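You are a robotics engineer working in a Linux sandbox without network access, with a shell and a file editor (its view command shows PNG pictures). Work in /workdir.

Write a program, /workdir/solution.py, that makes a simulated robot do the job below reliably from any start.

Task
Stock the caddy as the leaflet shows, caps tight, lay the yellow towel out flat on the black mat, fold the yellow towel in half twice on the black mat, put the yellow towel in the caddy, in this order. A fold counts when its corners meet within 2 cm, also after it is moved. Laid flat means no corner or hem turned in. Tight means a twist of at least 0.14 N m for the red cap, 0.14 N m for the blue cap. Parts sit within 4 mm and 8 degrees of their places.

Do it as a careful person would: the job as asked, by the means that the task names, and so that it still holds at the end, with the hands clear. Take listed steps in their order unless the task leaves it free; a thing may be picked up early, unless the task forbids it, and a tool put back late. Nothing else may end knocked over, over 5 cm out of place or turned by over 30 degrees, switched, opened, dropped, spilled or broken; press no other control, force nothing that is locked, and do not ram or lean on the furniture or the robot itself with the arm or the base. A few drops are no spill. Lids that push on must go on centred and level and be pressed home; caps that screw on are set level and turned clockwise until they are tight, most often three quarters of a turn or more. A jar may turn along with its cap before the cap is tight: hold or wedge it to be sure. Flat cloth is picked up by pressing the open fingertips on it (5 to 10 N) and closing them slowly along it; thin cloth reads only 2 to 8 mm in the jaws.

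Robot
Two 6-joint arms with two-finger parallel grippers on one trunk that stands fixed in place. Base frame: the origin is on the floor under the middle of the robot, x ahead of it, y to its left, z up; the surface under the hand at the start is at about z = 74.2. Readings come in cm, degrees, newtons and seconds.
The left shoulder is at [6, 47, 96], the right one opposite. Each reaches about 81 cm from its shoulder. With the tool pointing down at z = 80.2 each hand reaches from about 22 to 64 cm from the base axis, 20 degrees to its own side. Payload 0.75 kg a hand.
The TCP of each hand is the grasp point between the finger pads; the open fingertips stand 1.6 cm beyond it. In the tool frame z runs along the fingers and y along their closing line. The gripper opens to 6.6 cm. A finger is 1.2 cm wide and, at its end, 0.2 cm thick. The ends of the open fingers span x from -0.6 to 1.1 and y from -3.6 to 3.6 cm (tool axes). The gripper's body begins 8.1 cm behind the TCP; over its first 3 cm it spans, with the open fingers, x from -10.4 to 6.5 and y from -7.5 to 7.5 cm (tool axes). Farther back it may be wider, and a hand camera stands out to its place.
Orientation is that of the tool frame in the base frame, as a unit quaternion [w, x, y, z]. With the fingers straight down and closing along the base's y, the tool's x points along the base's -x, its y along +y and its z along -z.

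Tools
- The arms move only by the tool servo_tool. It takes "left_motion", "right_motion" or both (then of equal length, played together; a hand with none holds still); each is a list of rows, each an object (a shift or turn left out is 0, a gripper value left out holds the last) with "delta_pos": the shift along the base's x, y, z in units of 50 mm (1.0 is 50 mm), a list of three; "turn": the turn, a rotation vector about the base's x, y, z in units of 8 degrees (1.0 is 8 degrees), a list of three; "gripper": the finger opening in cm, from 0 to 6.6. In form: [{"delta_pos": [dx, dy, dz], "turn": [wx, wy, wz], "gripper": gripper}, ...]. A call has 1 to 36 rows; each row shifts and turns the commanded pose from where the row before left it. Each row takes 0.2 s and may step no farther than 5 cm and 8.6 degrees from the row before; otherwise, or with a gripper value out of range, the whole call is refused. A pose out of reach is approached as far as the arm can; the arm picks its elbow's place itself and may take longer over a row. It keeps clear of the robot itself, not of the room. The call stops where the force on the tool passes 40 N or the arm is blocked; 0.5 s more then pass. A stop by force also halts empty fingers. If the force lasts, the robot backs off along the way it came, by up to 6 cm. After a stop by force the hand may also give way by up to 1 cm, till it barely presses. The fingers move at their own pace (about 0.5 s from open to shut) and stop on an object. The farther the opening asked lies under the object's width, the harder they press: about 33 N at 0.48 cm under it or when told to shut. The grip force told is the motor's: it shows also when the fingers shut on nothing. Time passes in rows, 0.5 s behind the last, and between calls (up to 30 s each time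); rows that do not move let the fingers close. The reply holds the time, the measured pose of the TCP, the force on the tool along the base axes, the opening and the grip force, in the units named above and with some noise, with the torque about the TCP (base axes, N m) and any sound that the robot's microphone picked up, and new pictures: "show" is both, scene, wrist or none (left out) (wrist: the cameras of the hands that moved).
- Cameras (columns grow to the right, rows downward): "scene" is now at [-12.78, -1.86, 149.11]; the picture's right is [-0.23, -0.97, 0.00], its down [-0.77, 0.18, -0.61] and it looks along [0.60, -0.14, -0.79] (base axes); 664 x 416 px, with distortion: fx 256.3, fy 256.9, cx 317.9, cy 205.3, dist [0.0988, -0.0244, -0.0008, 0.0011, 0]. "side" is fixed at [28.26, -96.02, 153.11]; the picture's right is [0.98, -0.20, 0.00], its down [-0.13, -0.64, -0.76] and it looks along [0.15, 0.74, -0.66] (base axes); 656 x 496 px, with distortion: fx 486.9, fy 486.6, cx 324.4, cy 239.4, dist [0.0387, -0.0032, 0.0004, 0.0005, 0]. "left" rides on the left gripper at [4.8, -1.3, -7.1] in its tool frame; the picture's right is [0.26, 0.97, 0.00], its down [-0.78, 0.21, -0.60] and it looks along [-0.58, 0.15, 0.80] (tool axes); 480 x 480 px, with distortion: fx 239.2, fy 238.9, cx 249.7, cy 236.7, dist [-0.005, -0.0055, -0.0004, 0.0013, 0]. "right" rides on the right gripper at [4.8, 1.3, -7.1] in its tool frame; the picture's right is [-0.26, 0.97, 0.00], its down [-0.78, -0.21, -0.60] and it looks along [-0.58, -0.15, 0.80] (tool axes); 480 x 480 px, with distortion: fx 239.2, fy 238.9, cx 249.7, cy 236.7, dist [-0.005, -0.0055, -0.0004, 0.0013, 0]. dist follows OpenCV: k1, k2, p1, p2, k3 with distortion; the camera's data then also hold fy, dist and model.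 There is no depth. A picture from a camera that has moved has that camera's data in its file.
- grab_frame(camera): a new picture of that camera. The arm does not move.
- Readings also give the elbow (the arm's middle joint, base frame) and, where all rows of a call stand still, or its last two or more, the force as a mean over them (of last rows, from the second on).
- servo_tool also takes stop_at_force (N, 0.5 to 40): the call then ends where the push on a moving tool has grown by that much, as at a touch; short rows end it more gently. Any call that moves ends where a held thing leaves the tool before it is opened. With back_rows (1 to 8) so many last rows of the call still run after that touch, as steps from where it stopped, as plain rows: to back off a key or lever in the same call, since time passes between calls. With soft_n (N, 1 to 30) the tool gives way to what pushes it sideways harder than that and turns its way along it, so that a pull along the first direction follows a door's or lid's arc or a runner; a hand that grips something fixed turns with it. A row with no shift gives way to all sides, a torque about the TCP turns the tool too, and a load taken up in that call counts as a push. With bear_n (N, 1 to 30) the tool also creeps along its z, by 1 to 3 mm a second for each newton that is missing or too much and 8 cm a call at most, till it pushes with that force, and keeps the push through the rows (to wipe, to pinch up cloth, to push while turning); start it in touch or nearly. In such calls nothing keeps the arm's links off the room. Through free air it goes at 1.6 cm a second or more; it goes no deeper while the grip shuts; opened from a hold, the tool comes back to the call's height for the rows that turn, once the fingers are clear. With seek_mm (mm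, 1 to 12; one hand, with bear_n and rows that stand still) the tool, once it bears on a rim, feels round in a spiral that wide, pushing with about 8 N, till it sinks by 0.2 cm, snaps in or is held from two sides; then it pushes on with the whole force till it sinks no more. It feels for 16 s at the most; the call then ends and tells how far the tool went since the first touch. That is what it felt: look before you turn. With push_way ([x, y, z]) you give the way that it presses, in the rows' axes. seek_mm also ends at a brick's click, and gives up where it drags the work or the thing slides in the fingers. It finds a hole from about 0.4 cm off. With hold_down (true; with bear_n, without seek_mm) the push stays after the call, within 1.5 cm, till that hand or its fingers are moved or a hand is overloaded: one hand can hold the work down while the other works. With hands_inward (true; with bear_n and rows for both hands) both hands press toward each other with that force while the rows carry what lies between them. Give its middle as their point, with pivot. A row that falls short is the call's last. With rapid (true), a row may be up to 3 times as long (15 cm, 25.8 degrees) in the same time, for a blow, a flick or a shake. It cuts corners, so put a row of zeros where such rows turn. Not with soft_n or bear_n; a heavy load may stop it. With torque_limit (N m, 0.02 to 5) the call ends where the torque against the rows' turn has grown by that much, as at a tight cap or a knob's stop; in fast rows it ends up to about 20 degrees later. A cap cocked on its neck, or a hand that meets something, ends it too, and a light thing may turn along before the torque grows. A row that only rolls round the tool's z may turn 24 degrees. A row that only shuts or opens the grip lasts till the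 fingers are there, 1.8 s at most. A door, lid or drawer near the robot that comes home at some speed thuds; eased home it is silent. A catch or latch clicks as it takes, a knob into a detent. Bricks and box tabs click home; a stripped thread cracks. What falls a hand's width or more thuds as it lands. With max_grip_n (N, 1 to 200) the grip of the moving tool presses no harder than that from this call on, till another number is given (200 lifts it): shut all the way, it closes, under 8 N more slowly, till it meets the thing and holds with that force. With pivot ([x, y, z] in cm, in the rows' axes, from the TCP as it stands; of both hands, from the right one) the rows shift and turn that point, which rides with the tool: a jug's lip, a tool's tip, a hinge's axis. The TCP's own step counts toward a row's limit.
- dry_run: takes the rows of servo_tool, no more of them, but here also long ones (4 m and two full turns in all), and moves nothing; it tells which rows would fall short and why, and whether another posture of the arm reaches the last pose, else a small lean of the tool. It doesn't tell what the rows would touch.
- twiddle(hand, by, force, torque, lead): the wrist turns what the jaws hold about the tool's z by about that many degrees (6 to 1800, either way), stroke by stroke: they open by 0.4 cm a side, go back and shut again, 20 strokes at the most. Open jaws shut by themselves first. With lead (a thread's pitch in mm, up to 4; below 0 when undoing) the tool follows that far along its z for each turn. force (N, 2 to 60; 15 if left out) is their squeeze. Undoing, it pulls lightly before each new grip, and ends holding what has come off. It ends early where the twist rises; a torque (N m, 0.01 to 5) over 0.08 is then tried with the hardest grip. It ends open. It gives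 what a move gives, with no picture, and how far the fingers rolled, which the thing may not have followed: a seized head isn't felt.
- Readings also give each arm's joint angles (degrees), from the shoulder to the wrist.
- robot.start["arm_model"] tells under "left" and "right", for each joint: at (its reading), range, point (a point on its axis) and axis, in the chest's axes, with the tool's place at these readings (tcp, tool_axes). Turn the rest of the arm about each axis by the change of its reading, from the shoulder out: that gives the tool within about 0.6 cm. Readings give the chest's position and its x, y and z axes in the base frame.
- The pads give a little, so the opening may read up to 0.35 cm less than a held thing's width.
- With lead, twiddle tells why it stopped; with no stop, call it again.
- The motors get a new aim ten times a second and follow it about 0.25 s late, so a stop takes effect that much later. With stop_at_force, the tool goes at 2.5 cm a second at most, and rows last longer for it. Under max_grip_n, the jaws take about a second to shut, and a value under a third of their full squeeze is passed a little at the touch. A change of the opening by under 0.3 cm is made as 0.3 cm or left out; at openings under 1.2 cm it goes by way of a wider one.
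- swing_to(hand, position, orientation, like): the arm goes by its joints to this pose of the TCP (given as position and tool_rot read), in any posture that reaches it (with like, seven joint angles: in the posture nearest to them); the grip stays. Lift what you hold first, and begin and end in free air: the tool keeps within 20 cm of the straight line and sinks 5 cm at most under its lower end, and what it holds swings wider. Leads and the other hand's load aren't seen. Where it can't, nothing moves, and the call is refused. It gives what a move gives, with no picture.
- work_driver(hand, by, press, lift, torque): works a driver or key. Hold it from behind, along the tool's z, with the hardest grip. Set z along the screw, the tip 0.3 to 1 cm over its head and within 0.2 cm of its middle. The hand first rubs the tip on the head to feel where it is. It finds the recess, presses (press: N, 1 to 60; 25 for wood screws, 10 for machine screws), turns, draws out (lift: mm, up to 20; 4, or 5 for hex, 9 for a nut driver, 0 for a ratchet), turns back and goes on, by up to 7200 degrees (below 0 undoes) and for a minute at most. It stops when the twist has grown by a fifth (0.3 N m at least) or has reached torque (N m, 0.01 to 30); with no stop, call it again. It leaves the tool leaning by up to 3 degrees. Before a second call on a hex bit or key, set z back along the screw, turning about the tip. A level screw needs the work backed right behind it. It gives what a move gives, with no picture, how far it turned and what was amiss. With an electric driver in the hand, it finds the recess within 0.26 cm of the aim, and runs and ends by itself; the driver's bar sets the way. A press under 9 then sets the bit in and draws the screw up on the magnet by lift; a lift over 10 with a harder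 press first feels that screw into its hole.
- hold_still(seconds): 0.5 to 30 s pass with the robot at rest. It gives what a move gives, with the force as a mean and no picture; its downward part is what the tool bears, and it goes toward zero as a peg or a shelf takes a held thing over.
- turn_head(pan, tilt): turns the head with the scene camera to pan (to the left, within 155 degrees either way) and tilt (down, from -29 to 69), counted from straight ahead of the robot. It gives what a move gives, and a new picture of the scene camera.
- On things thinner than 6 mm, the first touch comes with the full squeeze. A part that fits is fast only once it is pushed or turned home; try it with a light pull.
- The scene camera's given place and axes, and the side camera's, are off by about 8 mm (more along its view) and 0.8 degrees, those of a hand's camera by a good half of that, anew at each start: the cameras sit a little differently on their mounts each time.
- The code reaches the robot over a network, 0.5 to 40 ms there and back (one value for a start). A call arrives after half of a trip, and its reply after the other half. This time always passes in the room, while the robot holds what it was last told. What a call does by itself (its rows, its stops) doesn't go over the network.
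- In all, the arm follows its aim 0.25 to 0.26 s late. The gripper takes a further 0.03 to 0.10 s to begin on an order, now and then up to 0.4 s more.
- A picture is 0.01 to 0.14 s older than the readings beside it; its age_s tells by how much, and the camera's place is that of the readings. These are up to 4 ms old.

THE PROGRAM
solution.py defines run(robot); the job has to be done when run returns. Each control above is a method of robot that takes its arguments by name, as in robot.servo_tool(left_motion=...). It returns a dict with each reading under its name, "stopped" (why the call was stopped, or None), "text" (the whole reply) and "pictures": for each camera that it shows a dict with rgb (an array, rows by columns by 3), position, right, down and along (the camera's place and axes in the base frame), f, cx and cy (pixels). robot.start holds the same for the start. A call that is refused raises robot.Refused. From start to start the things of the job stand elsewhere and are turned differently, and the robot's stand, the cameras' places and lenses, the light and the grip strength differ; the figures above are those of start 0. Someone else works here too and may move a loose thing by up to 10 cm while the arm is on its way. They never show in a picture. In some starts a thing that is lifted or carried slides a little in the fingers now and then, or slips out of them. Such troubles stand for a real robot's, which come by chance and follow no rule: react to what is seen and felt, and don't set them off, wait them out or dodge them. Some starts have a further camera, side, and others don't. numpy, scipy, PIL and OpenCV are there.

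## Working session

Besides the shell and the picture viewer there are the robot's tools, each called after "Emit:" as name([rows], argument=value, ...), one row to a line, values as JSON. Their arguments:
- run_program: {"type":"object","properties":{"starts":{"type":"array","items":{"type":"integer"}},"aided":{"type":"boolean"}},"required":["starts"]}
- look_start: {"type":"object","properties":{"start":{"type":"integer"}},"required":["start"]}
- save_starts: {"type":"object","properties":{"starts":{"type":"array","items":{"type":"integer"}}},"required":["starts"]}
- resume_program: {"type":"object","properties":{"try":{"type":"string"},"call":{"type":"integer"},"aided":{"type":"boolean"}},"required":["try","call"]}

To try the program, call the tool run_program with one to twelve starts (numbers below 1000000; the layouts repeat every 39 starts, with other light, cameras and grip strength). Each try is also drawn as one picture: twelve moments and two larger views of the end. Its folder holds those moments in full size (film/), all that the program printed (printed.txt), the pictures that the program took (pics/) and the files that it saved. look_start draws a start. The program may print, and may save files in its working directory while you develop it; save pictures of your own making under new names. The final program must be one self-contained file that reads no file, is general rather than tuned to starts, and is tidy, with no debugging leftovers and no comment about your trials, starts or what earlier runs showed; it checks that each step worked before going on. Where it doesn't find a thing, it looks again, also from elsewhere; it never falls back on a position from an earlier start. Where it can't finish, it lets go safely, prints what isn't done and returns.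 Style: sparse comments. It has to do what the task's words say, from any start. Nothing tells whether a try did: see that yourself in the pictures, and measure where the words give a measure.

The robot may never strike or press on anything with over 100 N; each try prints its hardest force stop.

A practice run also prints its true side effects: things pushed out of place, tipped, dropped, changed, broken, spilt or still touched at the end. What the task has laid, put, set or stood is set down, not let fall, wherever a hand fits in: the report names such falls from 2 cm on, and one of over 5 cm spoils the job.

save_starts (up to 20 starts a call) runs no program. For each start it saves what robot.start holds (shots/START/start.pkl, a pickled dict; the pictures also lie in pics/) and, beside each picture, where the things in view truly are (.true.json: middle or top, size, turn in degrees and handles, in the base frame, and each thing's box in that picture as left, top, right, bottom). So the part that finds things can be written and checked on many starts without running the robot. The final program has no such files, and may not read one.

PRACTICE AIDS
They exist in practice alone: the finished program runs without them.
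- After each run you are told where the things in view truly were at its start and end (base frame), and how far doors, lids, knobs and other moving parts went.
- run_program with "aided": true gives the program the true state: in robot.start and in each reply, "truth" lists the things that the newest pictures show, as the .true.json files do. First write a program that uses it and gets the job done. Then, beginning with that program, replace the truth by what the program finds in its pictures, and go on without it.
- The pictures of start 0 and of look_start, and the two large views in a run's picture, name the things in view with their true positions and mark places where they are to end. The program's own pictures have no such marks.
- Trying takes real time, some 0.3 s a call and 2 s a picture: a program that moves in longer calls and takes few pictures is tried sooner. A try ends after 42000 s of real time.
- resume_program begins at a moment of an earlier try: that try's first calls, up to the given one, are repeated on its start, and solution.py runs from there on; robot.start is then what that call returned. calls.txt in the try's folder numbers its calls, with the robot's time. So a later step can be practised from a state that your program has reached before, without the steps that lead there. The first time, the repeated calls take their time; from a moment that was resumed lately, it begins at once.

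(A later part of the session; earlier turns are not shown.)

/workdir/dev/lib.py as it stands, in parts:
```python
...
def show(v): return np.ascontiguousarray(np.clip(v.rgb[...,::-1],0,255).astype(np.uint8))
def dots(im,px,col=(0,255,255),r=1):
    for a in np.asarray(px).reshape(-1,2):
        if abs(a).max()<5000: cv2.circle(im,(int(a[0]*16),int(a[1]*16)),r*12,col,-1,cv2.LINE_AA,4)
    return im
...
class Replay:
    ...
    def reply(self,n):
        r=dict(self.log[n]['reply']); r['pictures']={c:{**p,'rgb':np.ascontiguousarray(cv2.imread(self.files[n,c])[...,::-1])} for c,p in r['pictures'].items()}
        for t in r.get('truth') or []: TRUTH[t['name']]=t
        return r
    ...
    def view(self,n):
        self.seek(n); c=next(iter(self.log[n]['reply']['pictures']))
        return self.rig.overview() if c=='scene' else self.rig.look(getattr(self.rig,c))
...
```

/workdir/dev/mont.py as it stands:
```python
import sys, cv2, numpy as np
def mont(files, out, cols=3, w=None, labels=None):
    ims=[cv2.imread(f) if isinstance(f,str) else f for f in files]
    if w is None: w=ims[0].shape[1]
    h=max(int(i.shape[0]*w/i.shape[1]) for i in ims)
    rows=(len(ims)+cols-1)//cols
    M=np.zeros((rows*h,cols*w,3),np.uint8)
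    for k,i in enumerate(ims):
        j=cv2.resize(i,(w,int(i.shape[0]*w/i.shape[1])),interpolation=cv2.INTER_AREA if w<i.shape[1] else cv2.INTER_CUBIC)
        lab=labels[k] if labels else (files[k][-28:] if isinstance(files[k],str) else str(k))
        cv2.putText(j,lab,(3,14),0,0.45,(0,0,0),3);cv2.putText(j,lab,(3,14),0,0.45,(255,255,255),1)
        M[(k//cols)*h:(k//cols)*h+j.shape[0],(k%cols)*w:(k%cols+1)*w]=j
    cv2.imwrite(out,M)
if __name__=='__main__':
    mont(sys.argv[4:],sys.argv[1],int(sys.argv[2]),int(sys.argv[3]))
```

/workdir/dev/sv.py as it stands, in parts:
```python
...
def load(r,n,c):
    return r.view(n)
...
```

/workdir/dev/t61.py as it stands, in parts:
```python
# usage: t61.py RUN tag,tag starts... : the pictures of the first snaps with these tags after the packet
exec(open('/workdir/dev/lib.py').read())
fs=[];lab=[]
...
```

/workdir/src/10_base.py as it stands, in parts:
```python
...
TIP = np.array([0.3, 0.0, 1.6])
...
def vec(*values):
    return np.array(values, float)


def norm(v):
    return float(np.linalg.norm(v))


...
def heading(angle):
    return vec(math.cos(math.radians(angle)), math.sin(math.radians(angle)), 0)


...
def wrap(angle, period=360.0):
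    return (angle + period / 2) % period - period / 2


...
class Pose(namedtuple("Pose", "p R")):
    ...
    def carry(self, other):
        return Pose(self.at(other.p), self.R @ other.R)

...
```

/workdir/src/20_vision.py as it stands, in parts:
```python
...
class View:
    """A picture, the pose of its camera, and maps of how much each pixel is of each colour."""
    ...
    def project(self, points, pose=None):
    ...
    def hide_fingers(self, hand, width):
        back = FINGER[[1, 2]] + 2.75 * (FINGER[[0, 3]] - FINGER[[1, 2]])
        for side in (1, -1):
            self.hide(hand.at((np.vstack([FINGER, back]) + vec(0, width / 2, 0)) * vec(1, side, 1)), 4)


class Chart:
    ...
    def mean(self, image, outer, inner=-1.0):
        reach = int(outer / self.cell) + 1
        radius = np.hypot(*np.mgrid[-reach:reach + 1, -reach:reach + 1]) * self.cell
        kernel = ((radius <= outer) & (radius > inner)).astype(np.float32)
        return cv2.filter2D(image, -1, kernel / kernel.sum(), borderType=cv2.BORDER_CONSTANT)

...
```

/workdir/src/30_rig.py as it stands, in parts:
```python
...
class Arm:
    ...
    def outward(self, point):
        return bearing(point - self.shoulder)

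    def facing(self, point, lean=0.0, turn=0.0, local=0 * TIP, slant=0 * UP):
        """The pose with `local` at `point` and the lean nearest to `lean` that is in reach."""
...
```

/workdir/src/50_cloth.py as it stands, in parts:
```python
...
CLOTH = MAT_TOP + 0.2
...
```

View /workdir/v/a.png

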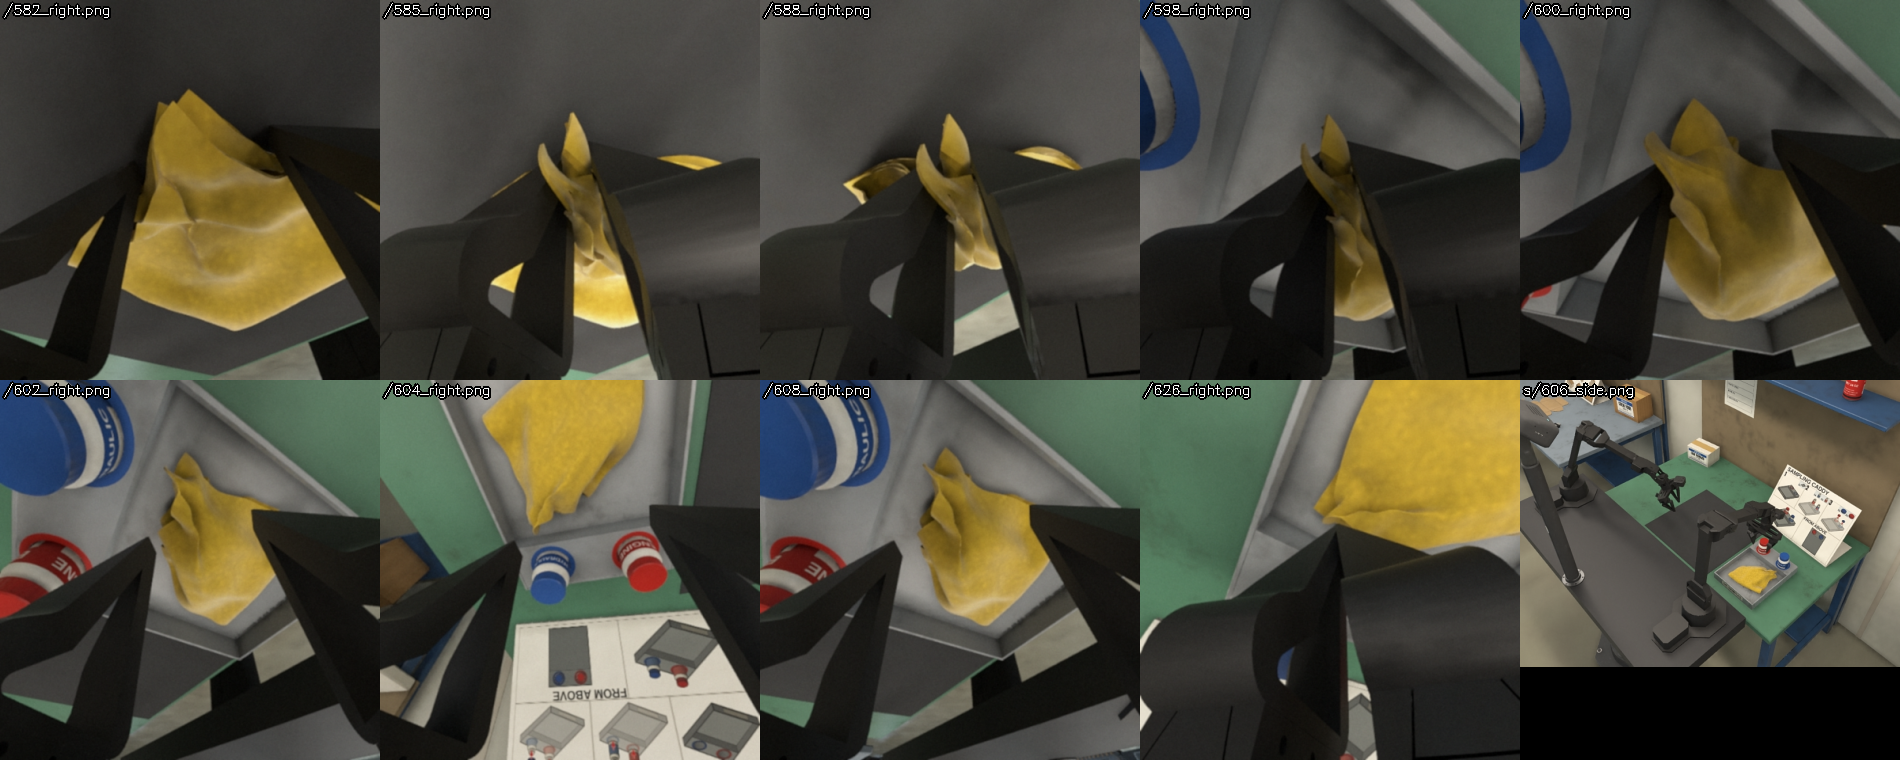

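```bash
cd /workdir && cat > dev/t62.py <<'E'
# stack pinches: depth of each tip beyond the fingers before / after closing
import sys,glob,re,ast,numpy as np,math
def own(l): return np.array(ast.literal_eval(l.split('own ')[1].split()[0]))
def vecs(l): return [np.array(list(map(float,v.split()))) for v in re.findall(r'\[([-\d. ]+)\]',l)]
for run in sys.argv[1:]:
  for f in sorted(glob.glob(f'/workdir/runs/{run}_start*/notes.txt')):
    L=open(f).read().split('\n'); last=None
    for i,l in enumerate(L):
        if ' own [[' in l: 
            last=own(l)
        if ' find stack' in l and last is not None:
            v=vecs(l); 
            try:
                p=next(x for x in L[i:] if ' pressed [' in x); s=next(x for x in L[i:] if '@shut' in x); g=next(x for x in L[i:] if ' grip [' in x)
            except StopIteration: continue
            ft=vecs(p)[-1]; w=v[2]/np.linalg.norm(v[2]); a=np.array([-w[1],w[0],0])
            o=np.argsort(own(s)[:,2])
            d0=(ft-last)@w; d1=(ft-own(s))@w
            pe=next((x for x in L[i:i+14] if '@peeled' in x),''); 
            fr=next((x for x in L[i:] if ('@freed' in x or '@end' in x) and own(x)[:,1].min()<-35),None)
            sp=lambda c:max(np.linalg.norm(c[:,None,:2]-c[None,:,:2],axis=2).ravel())
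            print(f.split('/')[-2][4:].replace('start','')+':'+l.split()[0],'sp %.1f'%sp(last),'g %.1f'%np.linalg.norm(v[2]),'d0',np.round(d0[o],1),'lat',np.round(((last-ft)@a)[o],1),'d1',np.round(d1[o],1),'z',np.round(own(s)[o,2]-74.2,1),'w',g.split('] ')[1].split()[0],'left',pe.split()[2] if pe else '', 'end %.1f'%sp(own(fr)) if fr else '')
E
python3 dev/t62.py 042 045 046 047
```

```text
Traceback (most recent call last):
  File "/workdir/dev/t62.py", line 10, in <module>
    last=own(l)
  File "/workdir/dev/t62.py", line 3, in own
    def own(l): return np.array(ast.literal_eval(l.split('own ')[1].split()[0]))
                                ~~~~~~~~~~~~~~~~^^^^^^^^^^^^^^^^^^^^^^^^^^^^^^^
ValueError: malformed node or string on line 1: <ast.Name object at 0x7ff153342c10>
```

```bash
cd /workdir && sed -i "s/l.split('own ')\[1\]/l.split(' own ')[1]/" dev/t62.py && python3 dev/t62.py 042 045 046 047
```

```text
0:739 sp 2.2 g 1.8 d0 [-0.3 -0.4 -0.4  1.5] lat [0.5 0.5 1.1 0.1] d1 [-0.1 -0.3 -0.2 -0.3] z [0.1 0.2 1.7 1.8] w 0.25 left 0.00 end 1.5
1:572 sp 11.2 g 2.0 d0 [ 1.9  1.2  0.3 -8.3] lat [ 0.  -1.   1.8  4.5] d1 [ 1.5  0.2  0.  -8. ] z [0.  0.1 0.4 2. ] w 0.30 left 0.00 end 26.0
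10:577 sp 4.2 g 1.4 d0 [-2.8  1.2 -1.  -1.4] lat [ 1.5 -0.1 -1.1 -0. ] d1 [-2.7  0.  -1.1 -1.2] z [0.1 0.1 0.1 0.7] w 0.18 left 0.05 end 18.9
2:554 sp 1.6 g 2.1 d0 [1.2 1.5 2.2 0.7] lat [-0.4  0.7  0.4  0.9] d1 [0.6 1.  1.6 1. ] z [0.1 0.9 0.9 2.2] w 0.35 left 0.00 end 1.6
20:559 sp 2.0 g 2.3 d0 [0.7 2.3 0.4 0.5] lat [-0.3  0.4  1.3  1.2] d1 [0.1 1.7 0.1 0. ] z [0.1 0.1 0.3 2.5] w 0.39 left 0.00 end 3.1
29:586 sp 12.4 g 1.8 d0 [-0.5  0.1 -8.6  1.3] lat [ 1.4 -1.2  7.4 -0.1] d1 [-1.3 -0.1 -8.7  0. ] z [0.1 0.6 0.8 2.6] w 0.22 left 0.00 end 21.8
31:792 sp 3.6 g 1.4 d0 [ 1.2 -1.2  2.3  0.6] lat [ 0.6 -0.4  0.4  1.4] d1 [ 1.1 -1.4  0.9  0.4] z [0.1 0.2 1.8 1.9] w 0.19 left 0.00 end 3.8
5:589 sp 5.1 g 1.6 d0 [-1.2 -0.8  1.2 -2.8] lat [ 4.5  2.  -0.   0.5] d1 [-1.2 -0.8  0.4 -3. ] z [0.6 0.6 0.9 1.3] w 0.14 left 0.00 end 33.9
10:21 sp 1.1 g 1.9 d0 [1.1 0.9 1.4 0.9] lat [ 0.8  0.2  0.2 -0.2] d1 [ 0.5  0.2  0.9 -0.9] z [0.9 1.5 1.7 3.8] w 0.37 left  end 8.2
10:21 sp 0.8 g 1.9 d0 [1.  0.8 1.3 0.9] lat [ 0.6  0.   0.1 -0.2] d1 [ 0.3  0.2  0.6 -0.1] z [0.2 1.8 1.8 2.7] w 0.74 left  end 21.3
10:21 sp 0.9 g 1.7 d0 [0.9 0.8 1.2 0.7] lat [ 0.5 -0.1  0.1 -0.4] d1 [-4.  -2.5 -2.1 -2.5] z [0.1 1.9 2.2 3.3] w 0.70 left 0.00 end 2.3
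```

```bash
cd /workdir && python3 - <<'E'
import pickle,numpy as np
for run,a,b in (('045',26,39),('046',26,39),('047',29,44)):
    L=pickle.load(open(f'runs/{run}_start10/log.pkl','rb'))
    print(run,' | '.join('%d %s %.2f %.1f'%(n,'g' if any('gripper' in r for r in L[n]['args'].get('right_motion',[])) else '-',L[n]['reply']['right_grip_width'],L[n]['reply']['right_finger_force']) for n in range(a,b) if 'right_grip_width' in L[n]['reply']))
    print(L[a+1 if run!='047' else 31]['reply']['text'][:900].replace('\n',' ; '))
E
grep -h " grip \[" runs/042_start*/notes.txt | awk '{print $(NF-1), $NF}' | sort -n | tr '\n' ';'
```

```text
045 26 - 6.59 1.0 | 27 g 0.41 6.1 | 29 - 0.37 4.6 | 30 - 0.37 4.5 | 31 - 0.37 4.5 | 34 - 0.37 4.4 | 37 - 0.37 4.2 | 38 - 0.37 4.8
clock: 679.1 ; left_position: [35.64, 3.05, 88.42] ; left_tool_rot: [0.187, 0.461, 0.861, -0.107] ; left_ft_force: [2.4, -3.4, -2.3] ; left_mean force: [2.68, -3.63, -1.72] ; left_torque: [0.07, 0.04, -0.01] ; left_grip_width: 6.59 ; left_finger_force: 0.1 ; left_joint angles: [55.6, 25.1, 0.0, 92.9, 1.7, 37.1, -1.8] ; left_elbow: [16.19, 31.99, 120.6] ; right_position: [49.09, -20.86, 75.8] ; right_tool_rot: [0.017, 0.929, -0.369, 0.02] ; right_ft_force: [-8.2, -3.2, 12.2] ; right_mean force: [-7.99, -4.83, 12.05] ; right_torque: [0.08, -0.16, 0.01] ; right_grip_width: 0.41 ; right_finger_force: 6.1 ; right_joint angles: [32.4, 45.8, 0.0, 78.6, -3.7, 55.8, -102.2] ; right_elbow: [27.58, -33.18, 112.69] ; right joints allow a turn about the tool's z of: [270.0, -70.0] ; chest position: [-0.02, -0.0, 96.0] ; chest axes: [[1.0, 0.0, 0.0003], [0.0, 1.0, 0.0], [-0.0003, 0.0, 1.0]] ; head pan, tilt: [-6.0, 47.9]
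046 26 - 6.44 0.2 | 27 g 0.78 5.9 | 29 - 0.74 3.8 | 30 - 0.74 3.9 | 31 - 0.74 4.1 | 34 - 0.74 4.0 | 37 - 0.74 3.7 | 38 - 0.74 4.0
clock: 674.9 ; left_position: [35.66, 3.03, 88.38] ; left_tool_rot: [0.189, 0.461, 0.861, -0.105] ; left_ft_force: [2.4, -3.5, -2.8] ; left_mean force: [2.6, -3.77, -1.95] ; left_torque: [-0.01, 0.02, -0.06] ; left_grip_width: 6.59 ; left_finger_force: 0.1 ; left_joint angles: [55.8, 25.2, 0.0, 92.9, 1.1, 37.0, -1.4] ; left_elbow: [16.21, 32.01, 120.62] ; right_position: [49.15, -20.75, 75.77] ; right_tool_rot: [0.018, 0.928, -0.371, 0.023] ; right_ft_force: [-4.6, -3.3, 10.9] ; right_mean force: [-5.63, -2.99, 11.53] ; right_torque: [0.17, -0.16, 0.0] ; right_grip_width: 0.78 ; right_finger_force: 5.9 ; right_joint angles: [32.6, 46.0, 0.0, 78.1, -4.1, 56.1, -101.6] ; right_elbow: [27.69, -33.09, 112.61] ; right joints allow a turn about the tool's z of: [270.0, -70.0] ; chest position: [-0.02, -0.0, 96.0] ; chest axes: [[1.0, 0.0, 0.0002], [0.0, 1.0, 0.0], [-0.0002, 0.0, 1.0]] ; head pan, tilt: [-6.0, 47.9]
047 29 - 6.59 0.1 | 31 g 0.78 26.0 | 33 - 0.70 24.2 | 34 - 0.70 24.5 | 36 - 0.70 25.0 | 37 - 0.70 24.7 | 40 - 0.70 23.8 | 43 - 0.70 24.4
clock: 676.6 ; left_position: [35.66, 3.02, 88.43] ; left_tool_rot: [0.187, 0.46, 0.861, -0.107] ; left_ft_force: [2.6, -2.0, -1.8] ; left_mean force: [2.22, -3.05, -2.32] ; left_torque: [-0.05, -0.01, -0.02] ; left_grip_width: 6.59 ; left_finger_force: 0.0 ; left_joint angles: [55.7, 25.2, 0.0, 92.8, 1.5, 37.2, -1.5] ; left_elbow: [16.2, 32.0, 120.59] ; right_position: [46.19, -18.2, 75.79] ; right_tool_rot: [0.018, 0.925, -0.379, 0.024] ; right_ft_force: [-4.0, -7.4, 10.8] ; right_mean force: [-4.08, -6.65, 10.33] ; right_torque: [-0.02, 0.02, -0.02] ; right_grip_width: 0.78 ; right_finger_force: 26.0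 ; right_joint angles: [37.1, 44.4, 0.0, 81.4, -4.3, 54.6, -96.0] ; right_elbow: [26.11, -31.8, 113.31] ; right joints allow a turn about the tool's z of: [270.0, -80.0] ; chest position: [-0.01, -0.0, 96.0] ; chest axes: [[1.0, 0.0, 0.0002], [0.0, 1.0, 0.0], [-0.0002, 0.0, 1.0]] ; head pan, tilt: [-6.0, 47.9]
0.00 0.00;0.00 0.00;0.00 20.00;0.00 25.40;0.00 25.40;0.00 25.50;0.00 25.70;0.00 25.70;0.00 25.80;0.00 26.00;0.00 26.30;0.10 33.20;0.12 32.70;0.14 32.50;0.14 33.00;0.14 7.70;0.15 25.00;0.15 32.20;0.15 32.80;0.15 32.90;0.15 33.10;0.15 33.10;0.15 33.20;0.15 33.20;0.15 33.50;0.16 22.00;0.16 32.70;0.17 13.40;0.17 32.80;0.17 33.10;0.17 33.10;0.17 33.20;0.17 33.20;0.18 11.50;0.18 14.00;0.18 20.70;0.18 23.50;0.18 24.40;0.18 24.60;0.18 24.90;0.18 30.40;0.18 30.90;0.18 32.70;0.18 32.80;0.18 33.10;0.18 33.30;0.18 33.40;0.18 33.60;0.18 5.00;0.18 5.70;0.18 5.90;0.18 7.80;0.19 10.90;0.19 11.40;0.19 12.80;0.19 13.00;0.19 17.00;0.19 17.10;0.19 32.50;0.19 32.60;0.19 33.00;0.19 33.10;0.19 33.50;0.19 5.40;0.19 6.30;0.19 7.10;0.19 8.00;0.20 10.00;0.20 10.40;0.20 11.50;0.20 11.80;0.20 32.90;0.20 33.00;0.20 33.10;0.20 4.40;0.20 4.70;0.20 4.80;0.20 4.90;0.20 5.30;0.20 5.60;0.20 6.20;0.20 6.30;0.20 7.30;0.20 8.90;0.21 2.70;0.21 22.20;0.21 3.50;0.21 4.90;0.21 5.50;0.21 5.70;0.22 10.80;0.22 11.30;0.22 13.40;0.22 22.70;0.22 24.80;0.22 24.90;0.22 25.10;0.22 30.80;0.22 31.50;0.22 32.60;0.22 32.70;0.22 32.80;0.22 32.80;0.22 32.80;0.22 33.00;0.22 33.00;0.22 33.10;0.22 33.50;0.22 5.90;0.22 7.30;0.22 9.80;0.23 21.70;0.23 32.60;0.23 5.40;0.23 7.50;0.24 23.30;0.24 3.90;0.24 32.90;0.24 33.00;0.24 33.50;0.25 10.40;0.25 10.70;0.25 12.70;0.25 13.60;0.25 15.20;0.25 32.80;0.25 33.30;0.25 5.60;0.25 8.20;0.25 8.70;0.25 9.70;0.26 10.00;0.26 10.40;0.26 11.80;0.26 3.70;0.26 5.20;0.26 6.00;0.26 6.70;0.26 6.80;0.26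 7.20;0.26 8.00;0.28 13.80;0.28 3.90;0.28 33.10;0.28 4.80;0.28 5.50;0.28 5.60;0.29 4.10;0.30 10.90;0.30 21.70;0.30 24.80;0.30 4.20;0.30 8.60;0.31 33.20;0.31 9.60;0.33 5.40;0.33 6.50;0.34 3.60;0.35 33.00;0.39 5.80;0.44 22.50;0.65 12.40;0.73 15.00;0.77 27.40;0.81 21.60;0.81 24.90;0.87 28.40;1.27 0.00;
```

```bash
cd /workdir && python3 - <<'E'
import pickle,numpy as np,glob
rows=[]
for d in sorted(glob.glob('runs/042_start*'))[:5]:
    L=pickle.load(open(d+'/log.pkl','rb'))
    clock=0
    for n,e in enumerate(L):
        r=e['reply']
        if 'clock' not in r: continue
        dt=r['clock']-clock; clock=r['clock']
        if e['call']=='servo_tool' and 'bear_n' in e['args']:
            for a in ('left','right'):
                m=e['args'].get(a+'_motion',[])
                if m and m[-1].get('gripper',1)==0 and n>150:
                    rows.append((d[-2:],n,a[0],len(m),len([k for k in e['args'] if 'motion' in k]),round(dt,1),r[a+'_grip_width'],r[a+'_finger_force'],(r['stopped'] or '')[:40]))
for r in sorted(rows,key=lambda r:r[7])[::2]: print(*r)
E
```

```text
t0 745 r 2 1 0.8 1.8 0.0 stopped in row 1 (right hand): the force
t1 496 r 7 1 1.9 0.7 2.7 
11 432 l 7 2 1.9 0.26 4.3 
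t0 663 r 7 1 1.9 0.37 4.4 
16 443 l 7 2 1.9 0.2 4.8 
16 752 r 7 1 2.0 0.2 5.0 
t0 431 l 7 1 1.9 0.19 5.2 
t1 688 l 2 1 5.7 0.3 5.3 
11 346 l 7 1 1.9 0.2 5.6 
10 280 r 7 1 1.9 0.22 5.9 
16 720 r 2 1 5.7 0.28 6.3 
11 313 l 2 1 5.7 0.33 6.9 
10 428 l 7 2 2.0 0.18 8.0 
16 355 r 7 2 2.0 0.2 8.1 
t1 650 l 7 1 1.9 0.3 8.4 
t0 678 l 7 1 1.9 0.25 8.5 
t1 423 r 7 2 1.9 0.26 9.2 
11 432 r 7 2 1.9 0.33 9.9 
10 428 r 7 2 2.0 0.33 10.1 
16 443 r 7 2 1.9 0.17 10.7 
t1 720 l 7 1 1.9 0.22 11.0 
16 355 l 7 2 2.0 0.2 11.6 
10 295 l 2 1 5.7 0.26 12.3 
16 533 l 7 2 1.9 0.17 13.1 
16 394 r 7 2 2.0 0.28 13.4 
10 388 l 7 2 1.9 0.18 13.9 
16 533 r 7 2 1.9 0.25 15.9 
t1 375 r 7 2 1.9 0.0 19.4 
11 298 r 7 1 2.3 0.22 22.8 
t1 578 r 2 1 2.5 0.3 24.5 
t1 423 l 7 2 1.9 0.18 24.8 
t1 386 r 7 1 2.4 0.18 25.0 
t1 269 l 2 1 1.1 0.22 25.2 
t1 375 l 7 2 1.9 0.18 25.3 
t1 627 r 2 1 1.9 0.85 25.5 
t0 501 l 7 1 1.9 0.0 26.0 
10 257 l 2 1 1.7 0.22 30.8 
16 257 l 2 1 1.6 0.98 32.2 
16 583 r 7 2 2.5 0.22 32.7 
16 327 l 7 1 1.9 0.17 33.0 
t0 746 r 2 1 1.0 0.25 33.1 
t0 264 l 2 1 1.1 0.15 33.3 
```

```bash
cd /workdir; cat dev/lib.py | head -70; sed -n 1,110p src/20_vision.py
```

```text
import sys, glob, pickle, json, os
sys.path.insert(0,'/workdir/dev')
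from mont import mont
for _f in sorted(glob.glob('/workdir/src/[1-8]*.py')):
    exec(compile(open(_f).read(),_f,'exec'))
np.set_printoptions(suppress=True,precision=2,linewidth=200)
def rawpose(p): return Pose(np.array(p['position'],float),Rotation.from_matrix(np.column_stack([p['right'],p['down'],p['along']])).as_matrix())
def rawview(p): return View(p,rawpose(p),colour_cast(p['rgb']))
def shot(s): return pickle.load(open(f'/workdir/shots/{s}/start.pkl','rb'))
def truths(s,c='scene'): return {t['name']:t for t in json.load(open(f'/workdir/shots/{s}/pics/000_{c}.true.json'))['things']}
def show(v): return np.ascontiguousarray(np.clip(v.rgb[...,::-1],0,255).astype(np.uint8))
def dots(im,px,col=(0,255,255),r=1):
    for a in np.asarray(px).reshape(-1,2):
        if abs(a).max()<5000: cv2.circle(im,(int(a[0]*16),int(a[1]*16)),r*12,col,-1,cv2.LINE_AA,4)
    return im
_run_=None
def run(robot): pass
exec(compile(open('/workdir/dev/foot.py').read(),'foot','exec'))
ECHO=True
class Replay:
    Refused=RuntimeError
    def __init__(self,name,quiet=True):
        global ECHO
        self.dir=f'/workdir/runs/{name}'; self.log=pickle.load(open(self.dir+'/log.pkl','rb')); self.n=0
        self.files={}
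        for c in('left','right','scene','side'):
            ns=[n for n,e in enumerate(self.log) if c in e['reply']['pictures']]; fs=sorted(glob.glob(f'{self.dir}/pics/*_{c}.png'),key=lambda f:int(os.path.basename(f).split('_')[0]))
            assert len(ns)==len(fs),(c,len(ns),len(fs))
            for n,f in zip(ns,fs): self.files[n,c]=f
        self.start=self.reply(0); TRUTH.clear(); LOG.append({})
        self.rig=Rig(self); ECHO=not quiet
        f=self.dir+'/cal.pkl'
        if os.path.exists(f):
            d=pickle.load(open(f,'rb')); self.mat=Pose(*d['mat']); self.rig.scene_error,self.rig.scene_cast=d['scene']
            for a in self.rig.arms: a.offsets,m,a.cast=d[a.name]; a.mount=Pose(*m)
        else:
            self.mat=self.rig.calibrate(); d={'mat':tuple(self.mat),'scene':(self.rig.scene_error,self.rig.scene_cast)}
            for a in self.rig.arms: d[a.name]=(a.offsets,tuple(a.mount),a.cast)
            pickle.dump(d,open(f,'wb'))
        ECHO=True
    def reply(self,n):
        r=dict(self.log[n]['reply']); r['pictures']={c:{**p,'rgb':np.ascontiguousarray(cv2.imread(self.files[n,c])[...,::-1])} for c,p in r['pictures'].items()}
        for t in r.get('truth') or []: TRUTH[t['name']]=t
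        return r
    def __getattr__(self,name):
        def call(**k):
            self.n+=1; LOG.append({}); return self.reply(self.n)
        return call
    def seek(self,n):
        """state just before call n"""
        k=n-1
        while 'left_position' not in self.log[k]['reply']: k-=1
        self.rig.note(self.log[k]['reply']); self.n=n-1
        for e in self.log[:n]:
            for t in e['reply'].get('truth') or []: TRUTH[t['name']]=t
    def view(self,n):
        self.seek(n); c=next(iter(self.log[n]['reply']['pictures']))
        return self.rig.overview() if c=='scene' else self.rig.look(getattr(self.rig,c))
    def grabs(self,cam=None): return [n for n,e in enumerate(self.log) if e['call']=='grab_frame' and cam in(None,e['args']['camera'])]
def draw(v,edges,col=(0,255,255),im=None):
    im=show(v) if im is None else im
    for e in edges: dots(im,e[2],col)
    return im
def crops(run,items,cols=4,size=(400,300)):
    r=Replay(run); ims=[]
    for it in items:
        n,box=(it,None) if isinstance(it,int) else it
        (c,f),=[(c,f) for (k,c),f in r.files.items() if k==n]
        im=cv2.imread(f); box=box or {'scene':(220,160,480,355),'side':(150,130,470,370)}.get(c,(0,0,480,360))
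        im=cv2.resize(im[box[1]:box[3],box[0]:box[2]],size,interpolation=cv2.INTER_CUBIC); cv2.putText(im,f'{n} {c}',(4,14),0,.5,(255,255,255),1); ims.append(im)
# ---------------------------------------------------------------- pictures

def colour_cast(rgb):
    """The camera's tint, taken from the dark grey things in a picture."""
    pixels = cv2.blur(rgb, (3, 3)).reshape(-1, 3)[::5].astype(np.float32)
    tint = np.log(pixels + 4)
    tint -= tint.mean(1, keepdims=True)
    tint = tint[(pixels.mean(1) > 20) & (pixels.mean(1) < 100)]
    cast = np.zeros(3, np.float32)
    for tolerance in (0.2, 0.1, 0.06):
        cast = np.median(tint[abs(tint - cast).max(1) < tolerance], 0)
    return cast


class View:
    """A picture, the pose of its camera, and maps of how much each pixel is of each colour."""

    def __init__(self, picture, pose, cast):
        self.pose = pose
        self.K = np.array([[picture["f"], 0, picture["cx"]],
                           [0, picture.get("fy", picture["f"]), picture["cy"]], [0, 0, 1.0]])
        self.dist = np.array(picture.get("dist", [0.0] * 5), float)
        rgb = cv2.GaussianBlur(picture["rgb"].astype(np.float32), (0, 0), 0.7)
        self.rgb = rgb = (rgb + 4) / np.exp(cast)
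        self.clear = np.ones(rgb.shape[:2], np.float32)
        r, g, b = rgb[..., 0], rgb[..., 1], rgb[..., 2]
        warm, cool, light = np.log(r / g), np.log(b / g), rgb.mean(2)
        self.share = {
            "green": ramp(np.minimum(-0.55 * warm, -cool), 0.04, 0.11),
            "yellow": ramp(-cool, 0.3, 0.55) * ramp(warm, -0.2, -0.05) * ramp(warm, 0.65, 0.45),
            "red": ramp(warm, 0.2, 0.45) * ramp(cool, -0.55, -0.35),
            "blue": ramp(cool, 0.12, 0.28),
        }
        plain = 1 - np.minimum(sum(self.share.values()), 1)
        self.share["white"] = plain * ramp(light, 105, 140)
        self.share["dark"] = plain - self.share["white"]
        self.field = {"light": light, "white": rgb.min(2), "red": r - (g + b) / 2, "blue": b - (r + g) / 2,
                      "yellow": (r + g) / 2 - b, "not green": (r + b) / 2 - g, "shade": -light}

    def project(self, points, pose=None):
        c = (pose or self.pose).local(np.atleast_2d(points))
        depth = np.maximum(c[..., 2], 1e-3)
        x, y = c[..., 0] / depth, c[..., 1] / depth
        k1, k2, p1, p2, k3 = self.dist
        r2 = np.minimum(x * x + y * y, 3.0)
        scale = 1 + r2 * (k1 + r2 * (k2 + r2 * k3))
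        u = x * scale + 2 * p1 * x * y + p2 * (r2 + 2 * x * x)
        v = y * scale + p1 * (r2 + 2 * y * y) + 2 * p2 * x * y
        return np.stack([u * self.K[0, 0] + self.K[0, 2], v * self.K[1, 1] + self.K[1, 2]], -1)

    def rays(self, pixels):
        flat = cv2.undistortPointsIter(np.asarray(pixels, float).reshape(-1, 1, 2), self.K, self.dist,
                                       None, None, (3, 30, 1e-8)).reshape(-1, 2)
        return np.column_stack([flat, np.ones(len(flat))]) @ self.pose.R.T

    def on_plane(self, pixels, z):
        rays = self.rays(pixels)
        return self.pose.p + rays * ((z - self.pose.p[2]) / rays[:, 2])[:, None]

    def hide(self, points, margin):
        mask = np.zeros(self.clear.shape, np.uint8)
        pixels = np.clip(self.project(points), -4000, 4000).astype(np.int32)
        cv2.fillConvexPoly(mask, cv2.convexHull(pixels), 1)
        self.clear[cv2.dilate(mask, np.ones((2 * margin + 1,) * 2)) > 0] = 0

    def hide_fingers(self, hand, width):
        back = FINGER[[1, 2]] + 2.75 * (FINGER[[0, 3]] - FINGER[[1, 2]])
        for side in (1, -1):
            self.hide(hand.at((np.vstack([FINGER, back]) + vec(0, width / 2, 0)) * vec(1, side, 1)), 4)


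class Chart:
    """A grid on the table, onto which pictures are laid as if seen from above."""

    def __init__(self, low, high, cell):
        self.low, self.cell = vec(*low[:2]), cell
        axes = [np.arange(low[i], high[i], cell) for i in (0, 1)]
        self.xy = np.stack(np.meshgrid(*axes, indexing="ij"), -1)

    def lay(self, view, image, z):
        points = np.dstack([self.xy, np.full(self.xy.shape[:2], z)])
        pixels = np.clip(view.project(points), -9, 9999).astype(np.float32)
        return cv2.remap((image * view.clear).astype(np.float32), pixels, None, cv2.INTER_LINEAR)

    def mean(self, image, outer, inner=-1.0):
        reach = int(outer / self.cell) + 1
        radius = np.hypot(*np.mgrid[-reach:reach + 1, -reach:reach + 1]) * self.cell
        kernel = ((radius <= outer) & (radius > inner)).astype(np.float32)
        return cv2.filter2D(image, -1, kernel / kernel.sum(), borderType=cv2.BORDER_CONSTANT)

    def peak(self, score):
        index = np.unravel_index(score.argmax(), score.shape)
        return self.xy[index], float(score[index])

    def distance(self, point):
        return np.linalg.norm(self.xy - point[:2], axis=2)


WORKTOP = Chart((14, -88), (72, 58), 0.4)


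# ---------------------------------------------------------------- fitting outlines to edges

def outline(view, field, points, pose=None):
    """An edge with `field` high on its left, as (view, field, pixels, outward normals)."""
    pixels = view.project(points, pose)
    along = np.gradient(pixels, axis=0)
    along /= np.linalg.norm(along, axis=1, keepdims=True) + 1e-9
    return view, field, pixels, np.column_stack([-along[:, 1], along[:, 0]])
```

```bash
cd /workdir && python3 - <<'E'
exec(open('/workdir/dev/lib.py').read())
r=Replay('047_start10'); arm=r.rig.right
v0=r.view(32)
pic=r.reply(32)['pictures']['right']
mark=vec(50,-22.3,CLOTH)
nb=np.array([mark+vec(a,b,0) for a in np.arange(-3.5,1.6,.5) for b in np.arange(-1.5,3.6,.5)])
ims=[]
for yaw in (45,60,75,90,0,-20):
  for back,h in ((11,9),(8,7),(6,6)):
    p=mark+vec(-back,2.5,h)
    pose=arm.facing(p,0,wrap(yaw-arm.outward(p)),TIP,34*heading(90))
    v=View(pic,pose.carry(arm.mount),arm.cast); v.hide_fingers(pose,0.25)
    px=v.project(nb); ok=(px>0).all(1)&(px<479).all(1)
    vis=np.zeros(len(nb)); vis[ok]=v.clear[px[ok,1].astype(int),px[ok,0].astype(int)]
    print(yaw,back,h,'vis %.2f'%vis.mean(),v.project(mark)[0].round(), (v.pose.p-mark).round(1))
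    im=show(v0).copy(); dots(im,px,(0,255,0)); dots(im,v.project(mark),(0,0,255),3); cv2.putText(im,f'{yaw} {back} {h}',(5,20),0,.7,(255,255,255),2); ims.append(cv2.resize(im,(240,240)))
cv2.imwrite('v/a.png',np.vstack([np.hstack(ims[i::3]) for i in range(3)]))
E
```

```text
45 11 9 vis 1.00 [ 94. 229.] [-14.5  -4.1  14.8]
45 8 7 vis 1.00 [107. 218.] [-11.5  -4.1  12.8]
45 6 6 vis 1.00 [117. 204.] [-9.5 -4.1 11.8]
60 11 9 vis 1.00 [ 59. 189.] [-13.8  -4.7  14.3]
60 8 7 vis 1.00 [ 80. 180.] [-10.8  -4.7  12.3]
60 6 6 vis 1.00 [ 97. 168.] [-8.8 -4.7 11.3]
75 11 9 vis 0.94 [ 28. 136.] [-13.   -5.3  14. ]
75 8 7 vis 1.00 [ 58. 132.] [-10.   -5.3  12. ]
75 6 6 vis 1.00 [ 84. 125.] [-8.  -5.3 11. ]
90 11 9 vis 0.83 [ 5. 66.] [-11.9  -5.6  13.8]
90 8 7 vis 0.98 [47. 73.] [-8.9 -5.6 11.8]
90 6 6 vis 1.00 [82. 74.] [-6.9 -5.6 10.8]
0 11 9 vis 0.00 [206. 288.] [-15.   -1.5  16.6]
0 8 7 vis 0.00 [203. 277.] [-12.   -1.5  14.6]
0 6 6 vis 0.01 [198. 264.] [-10.   -1.5  13.6]
-20 11 9 vis 0.27 [256. 293.] [-14.5  -0.4  17.3]
-20 8 7 vis 0.14 [247. 283.] [-11.5  -0.4  15.3]
-20 6 6 vis 0.07 [237. 273.] [-9.5 -0.4 14.3]
```

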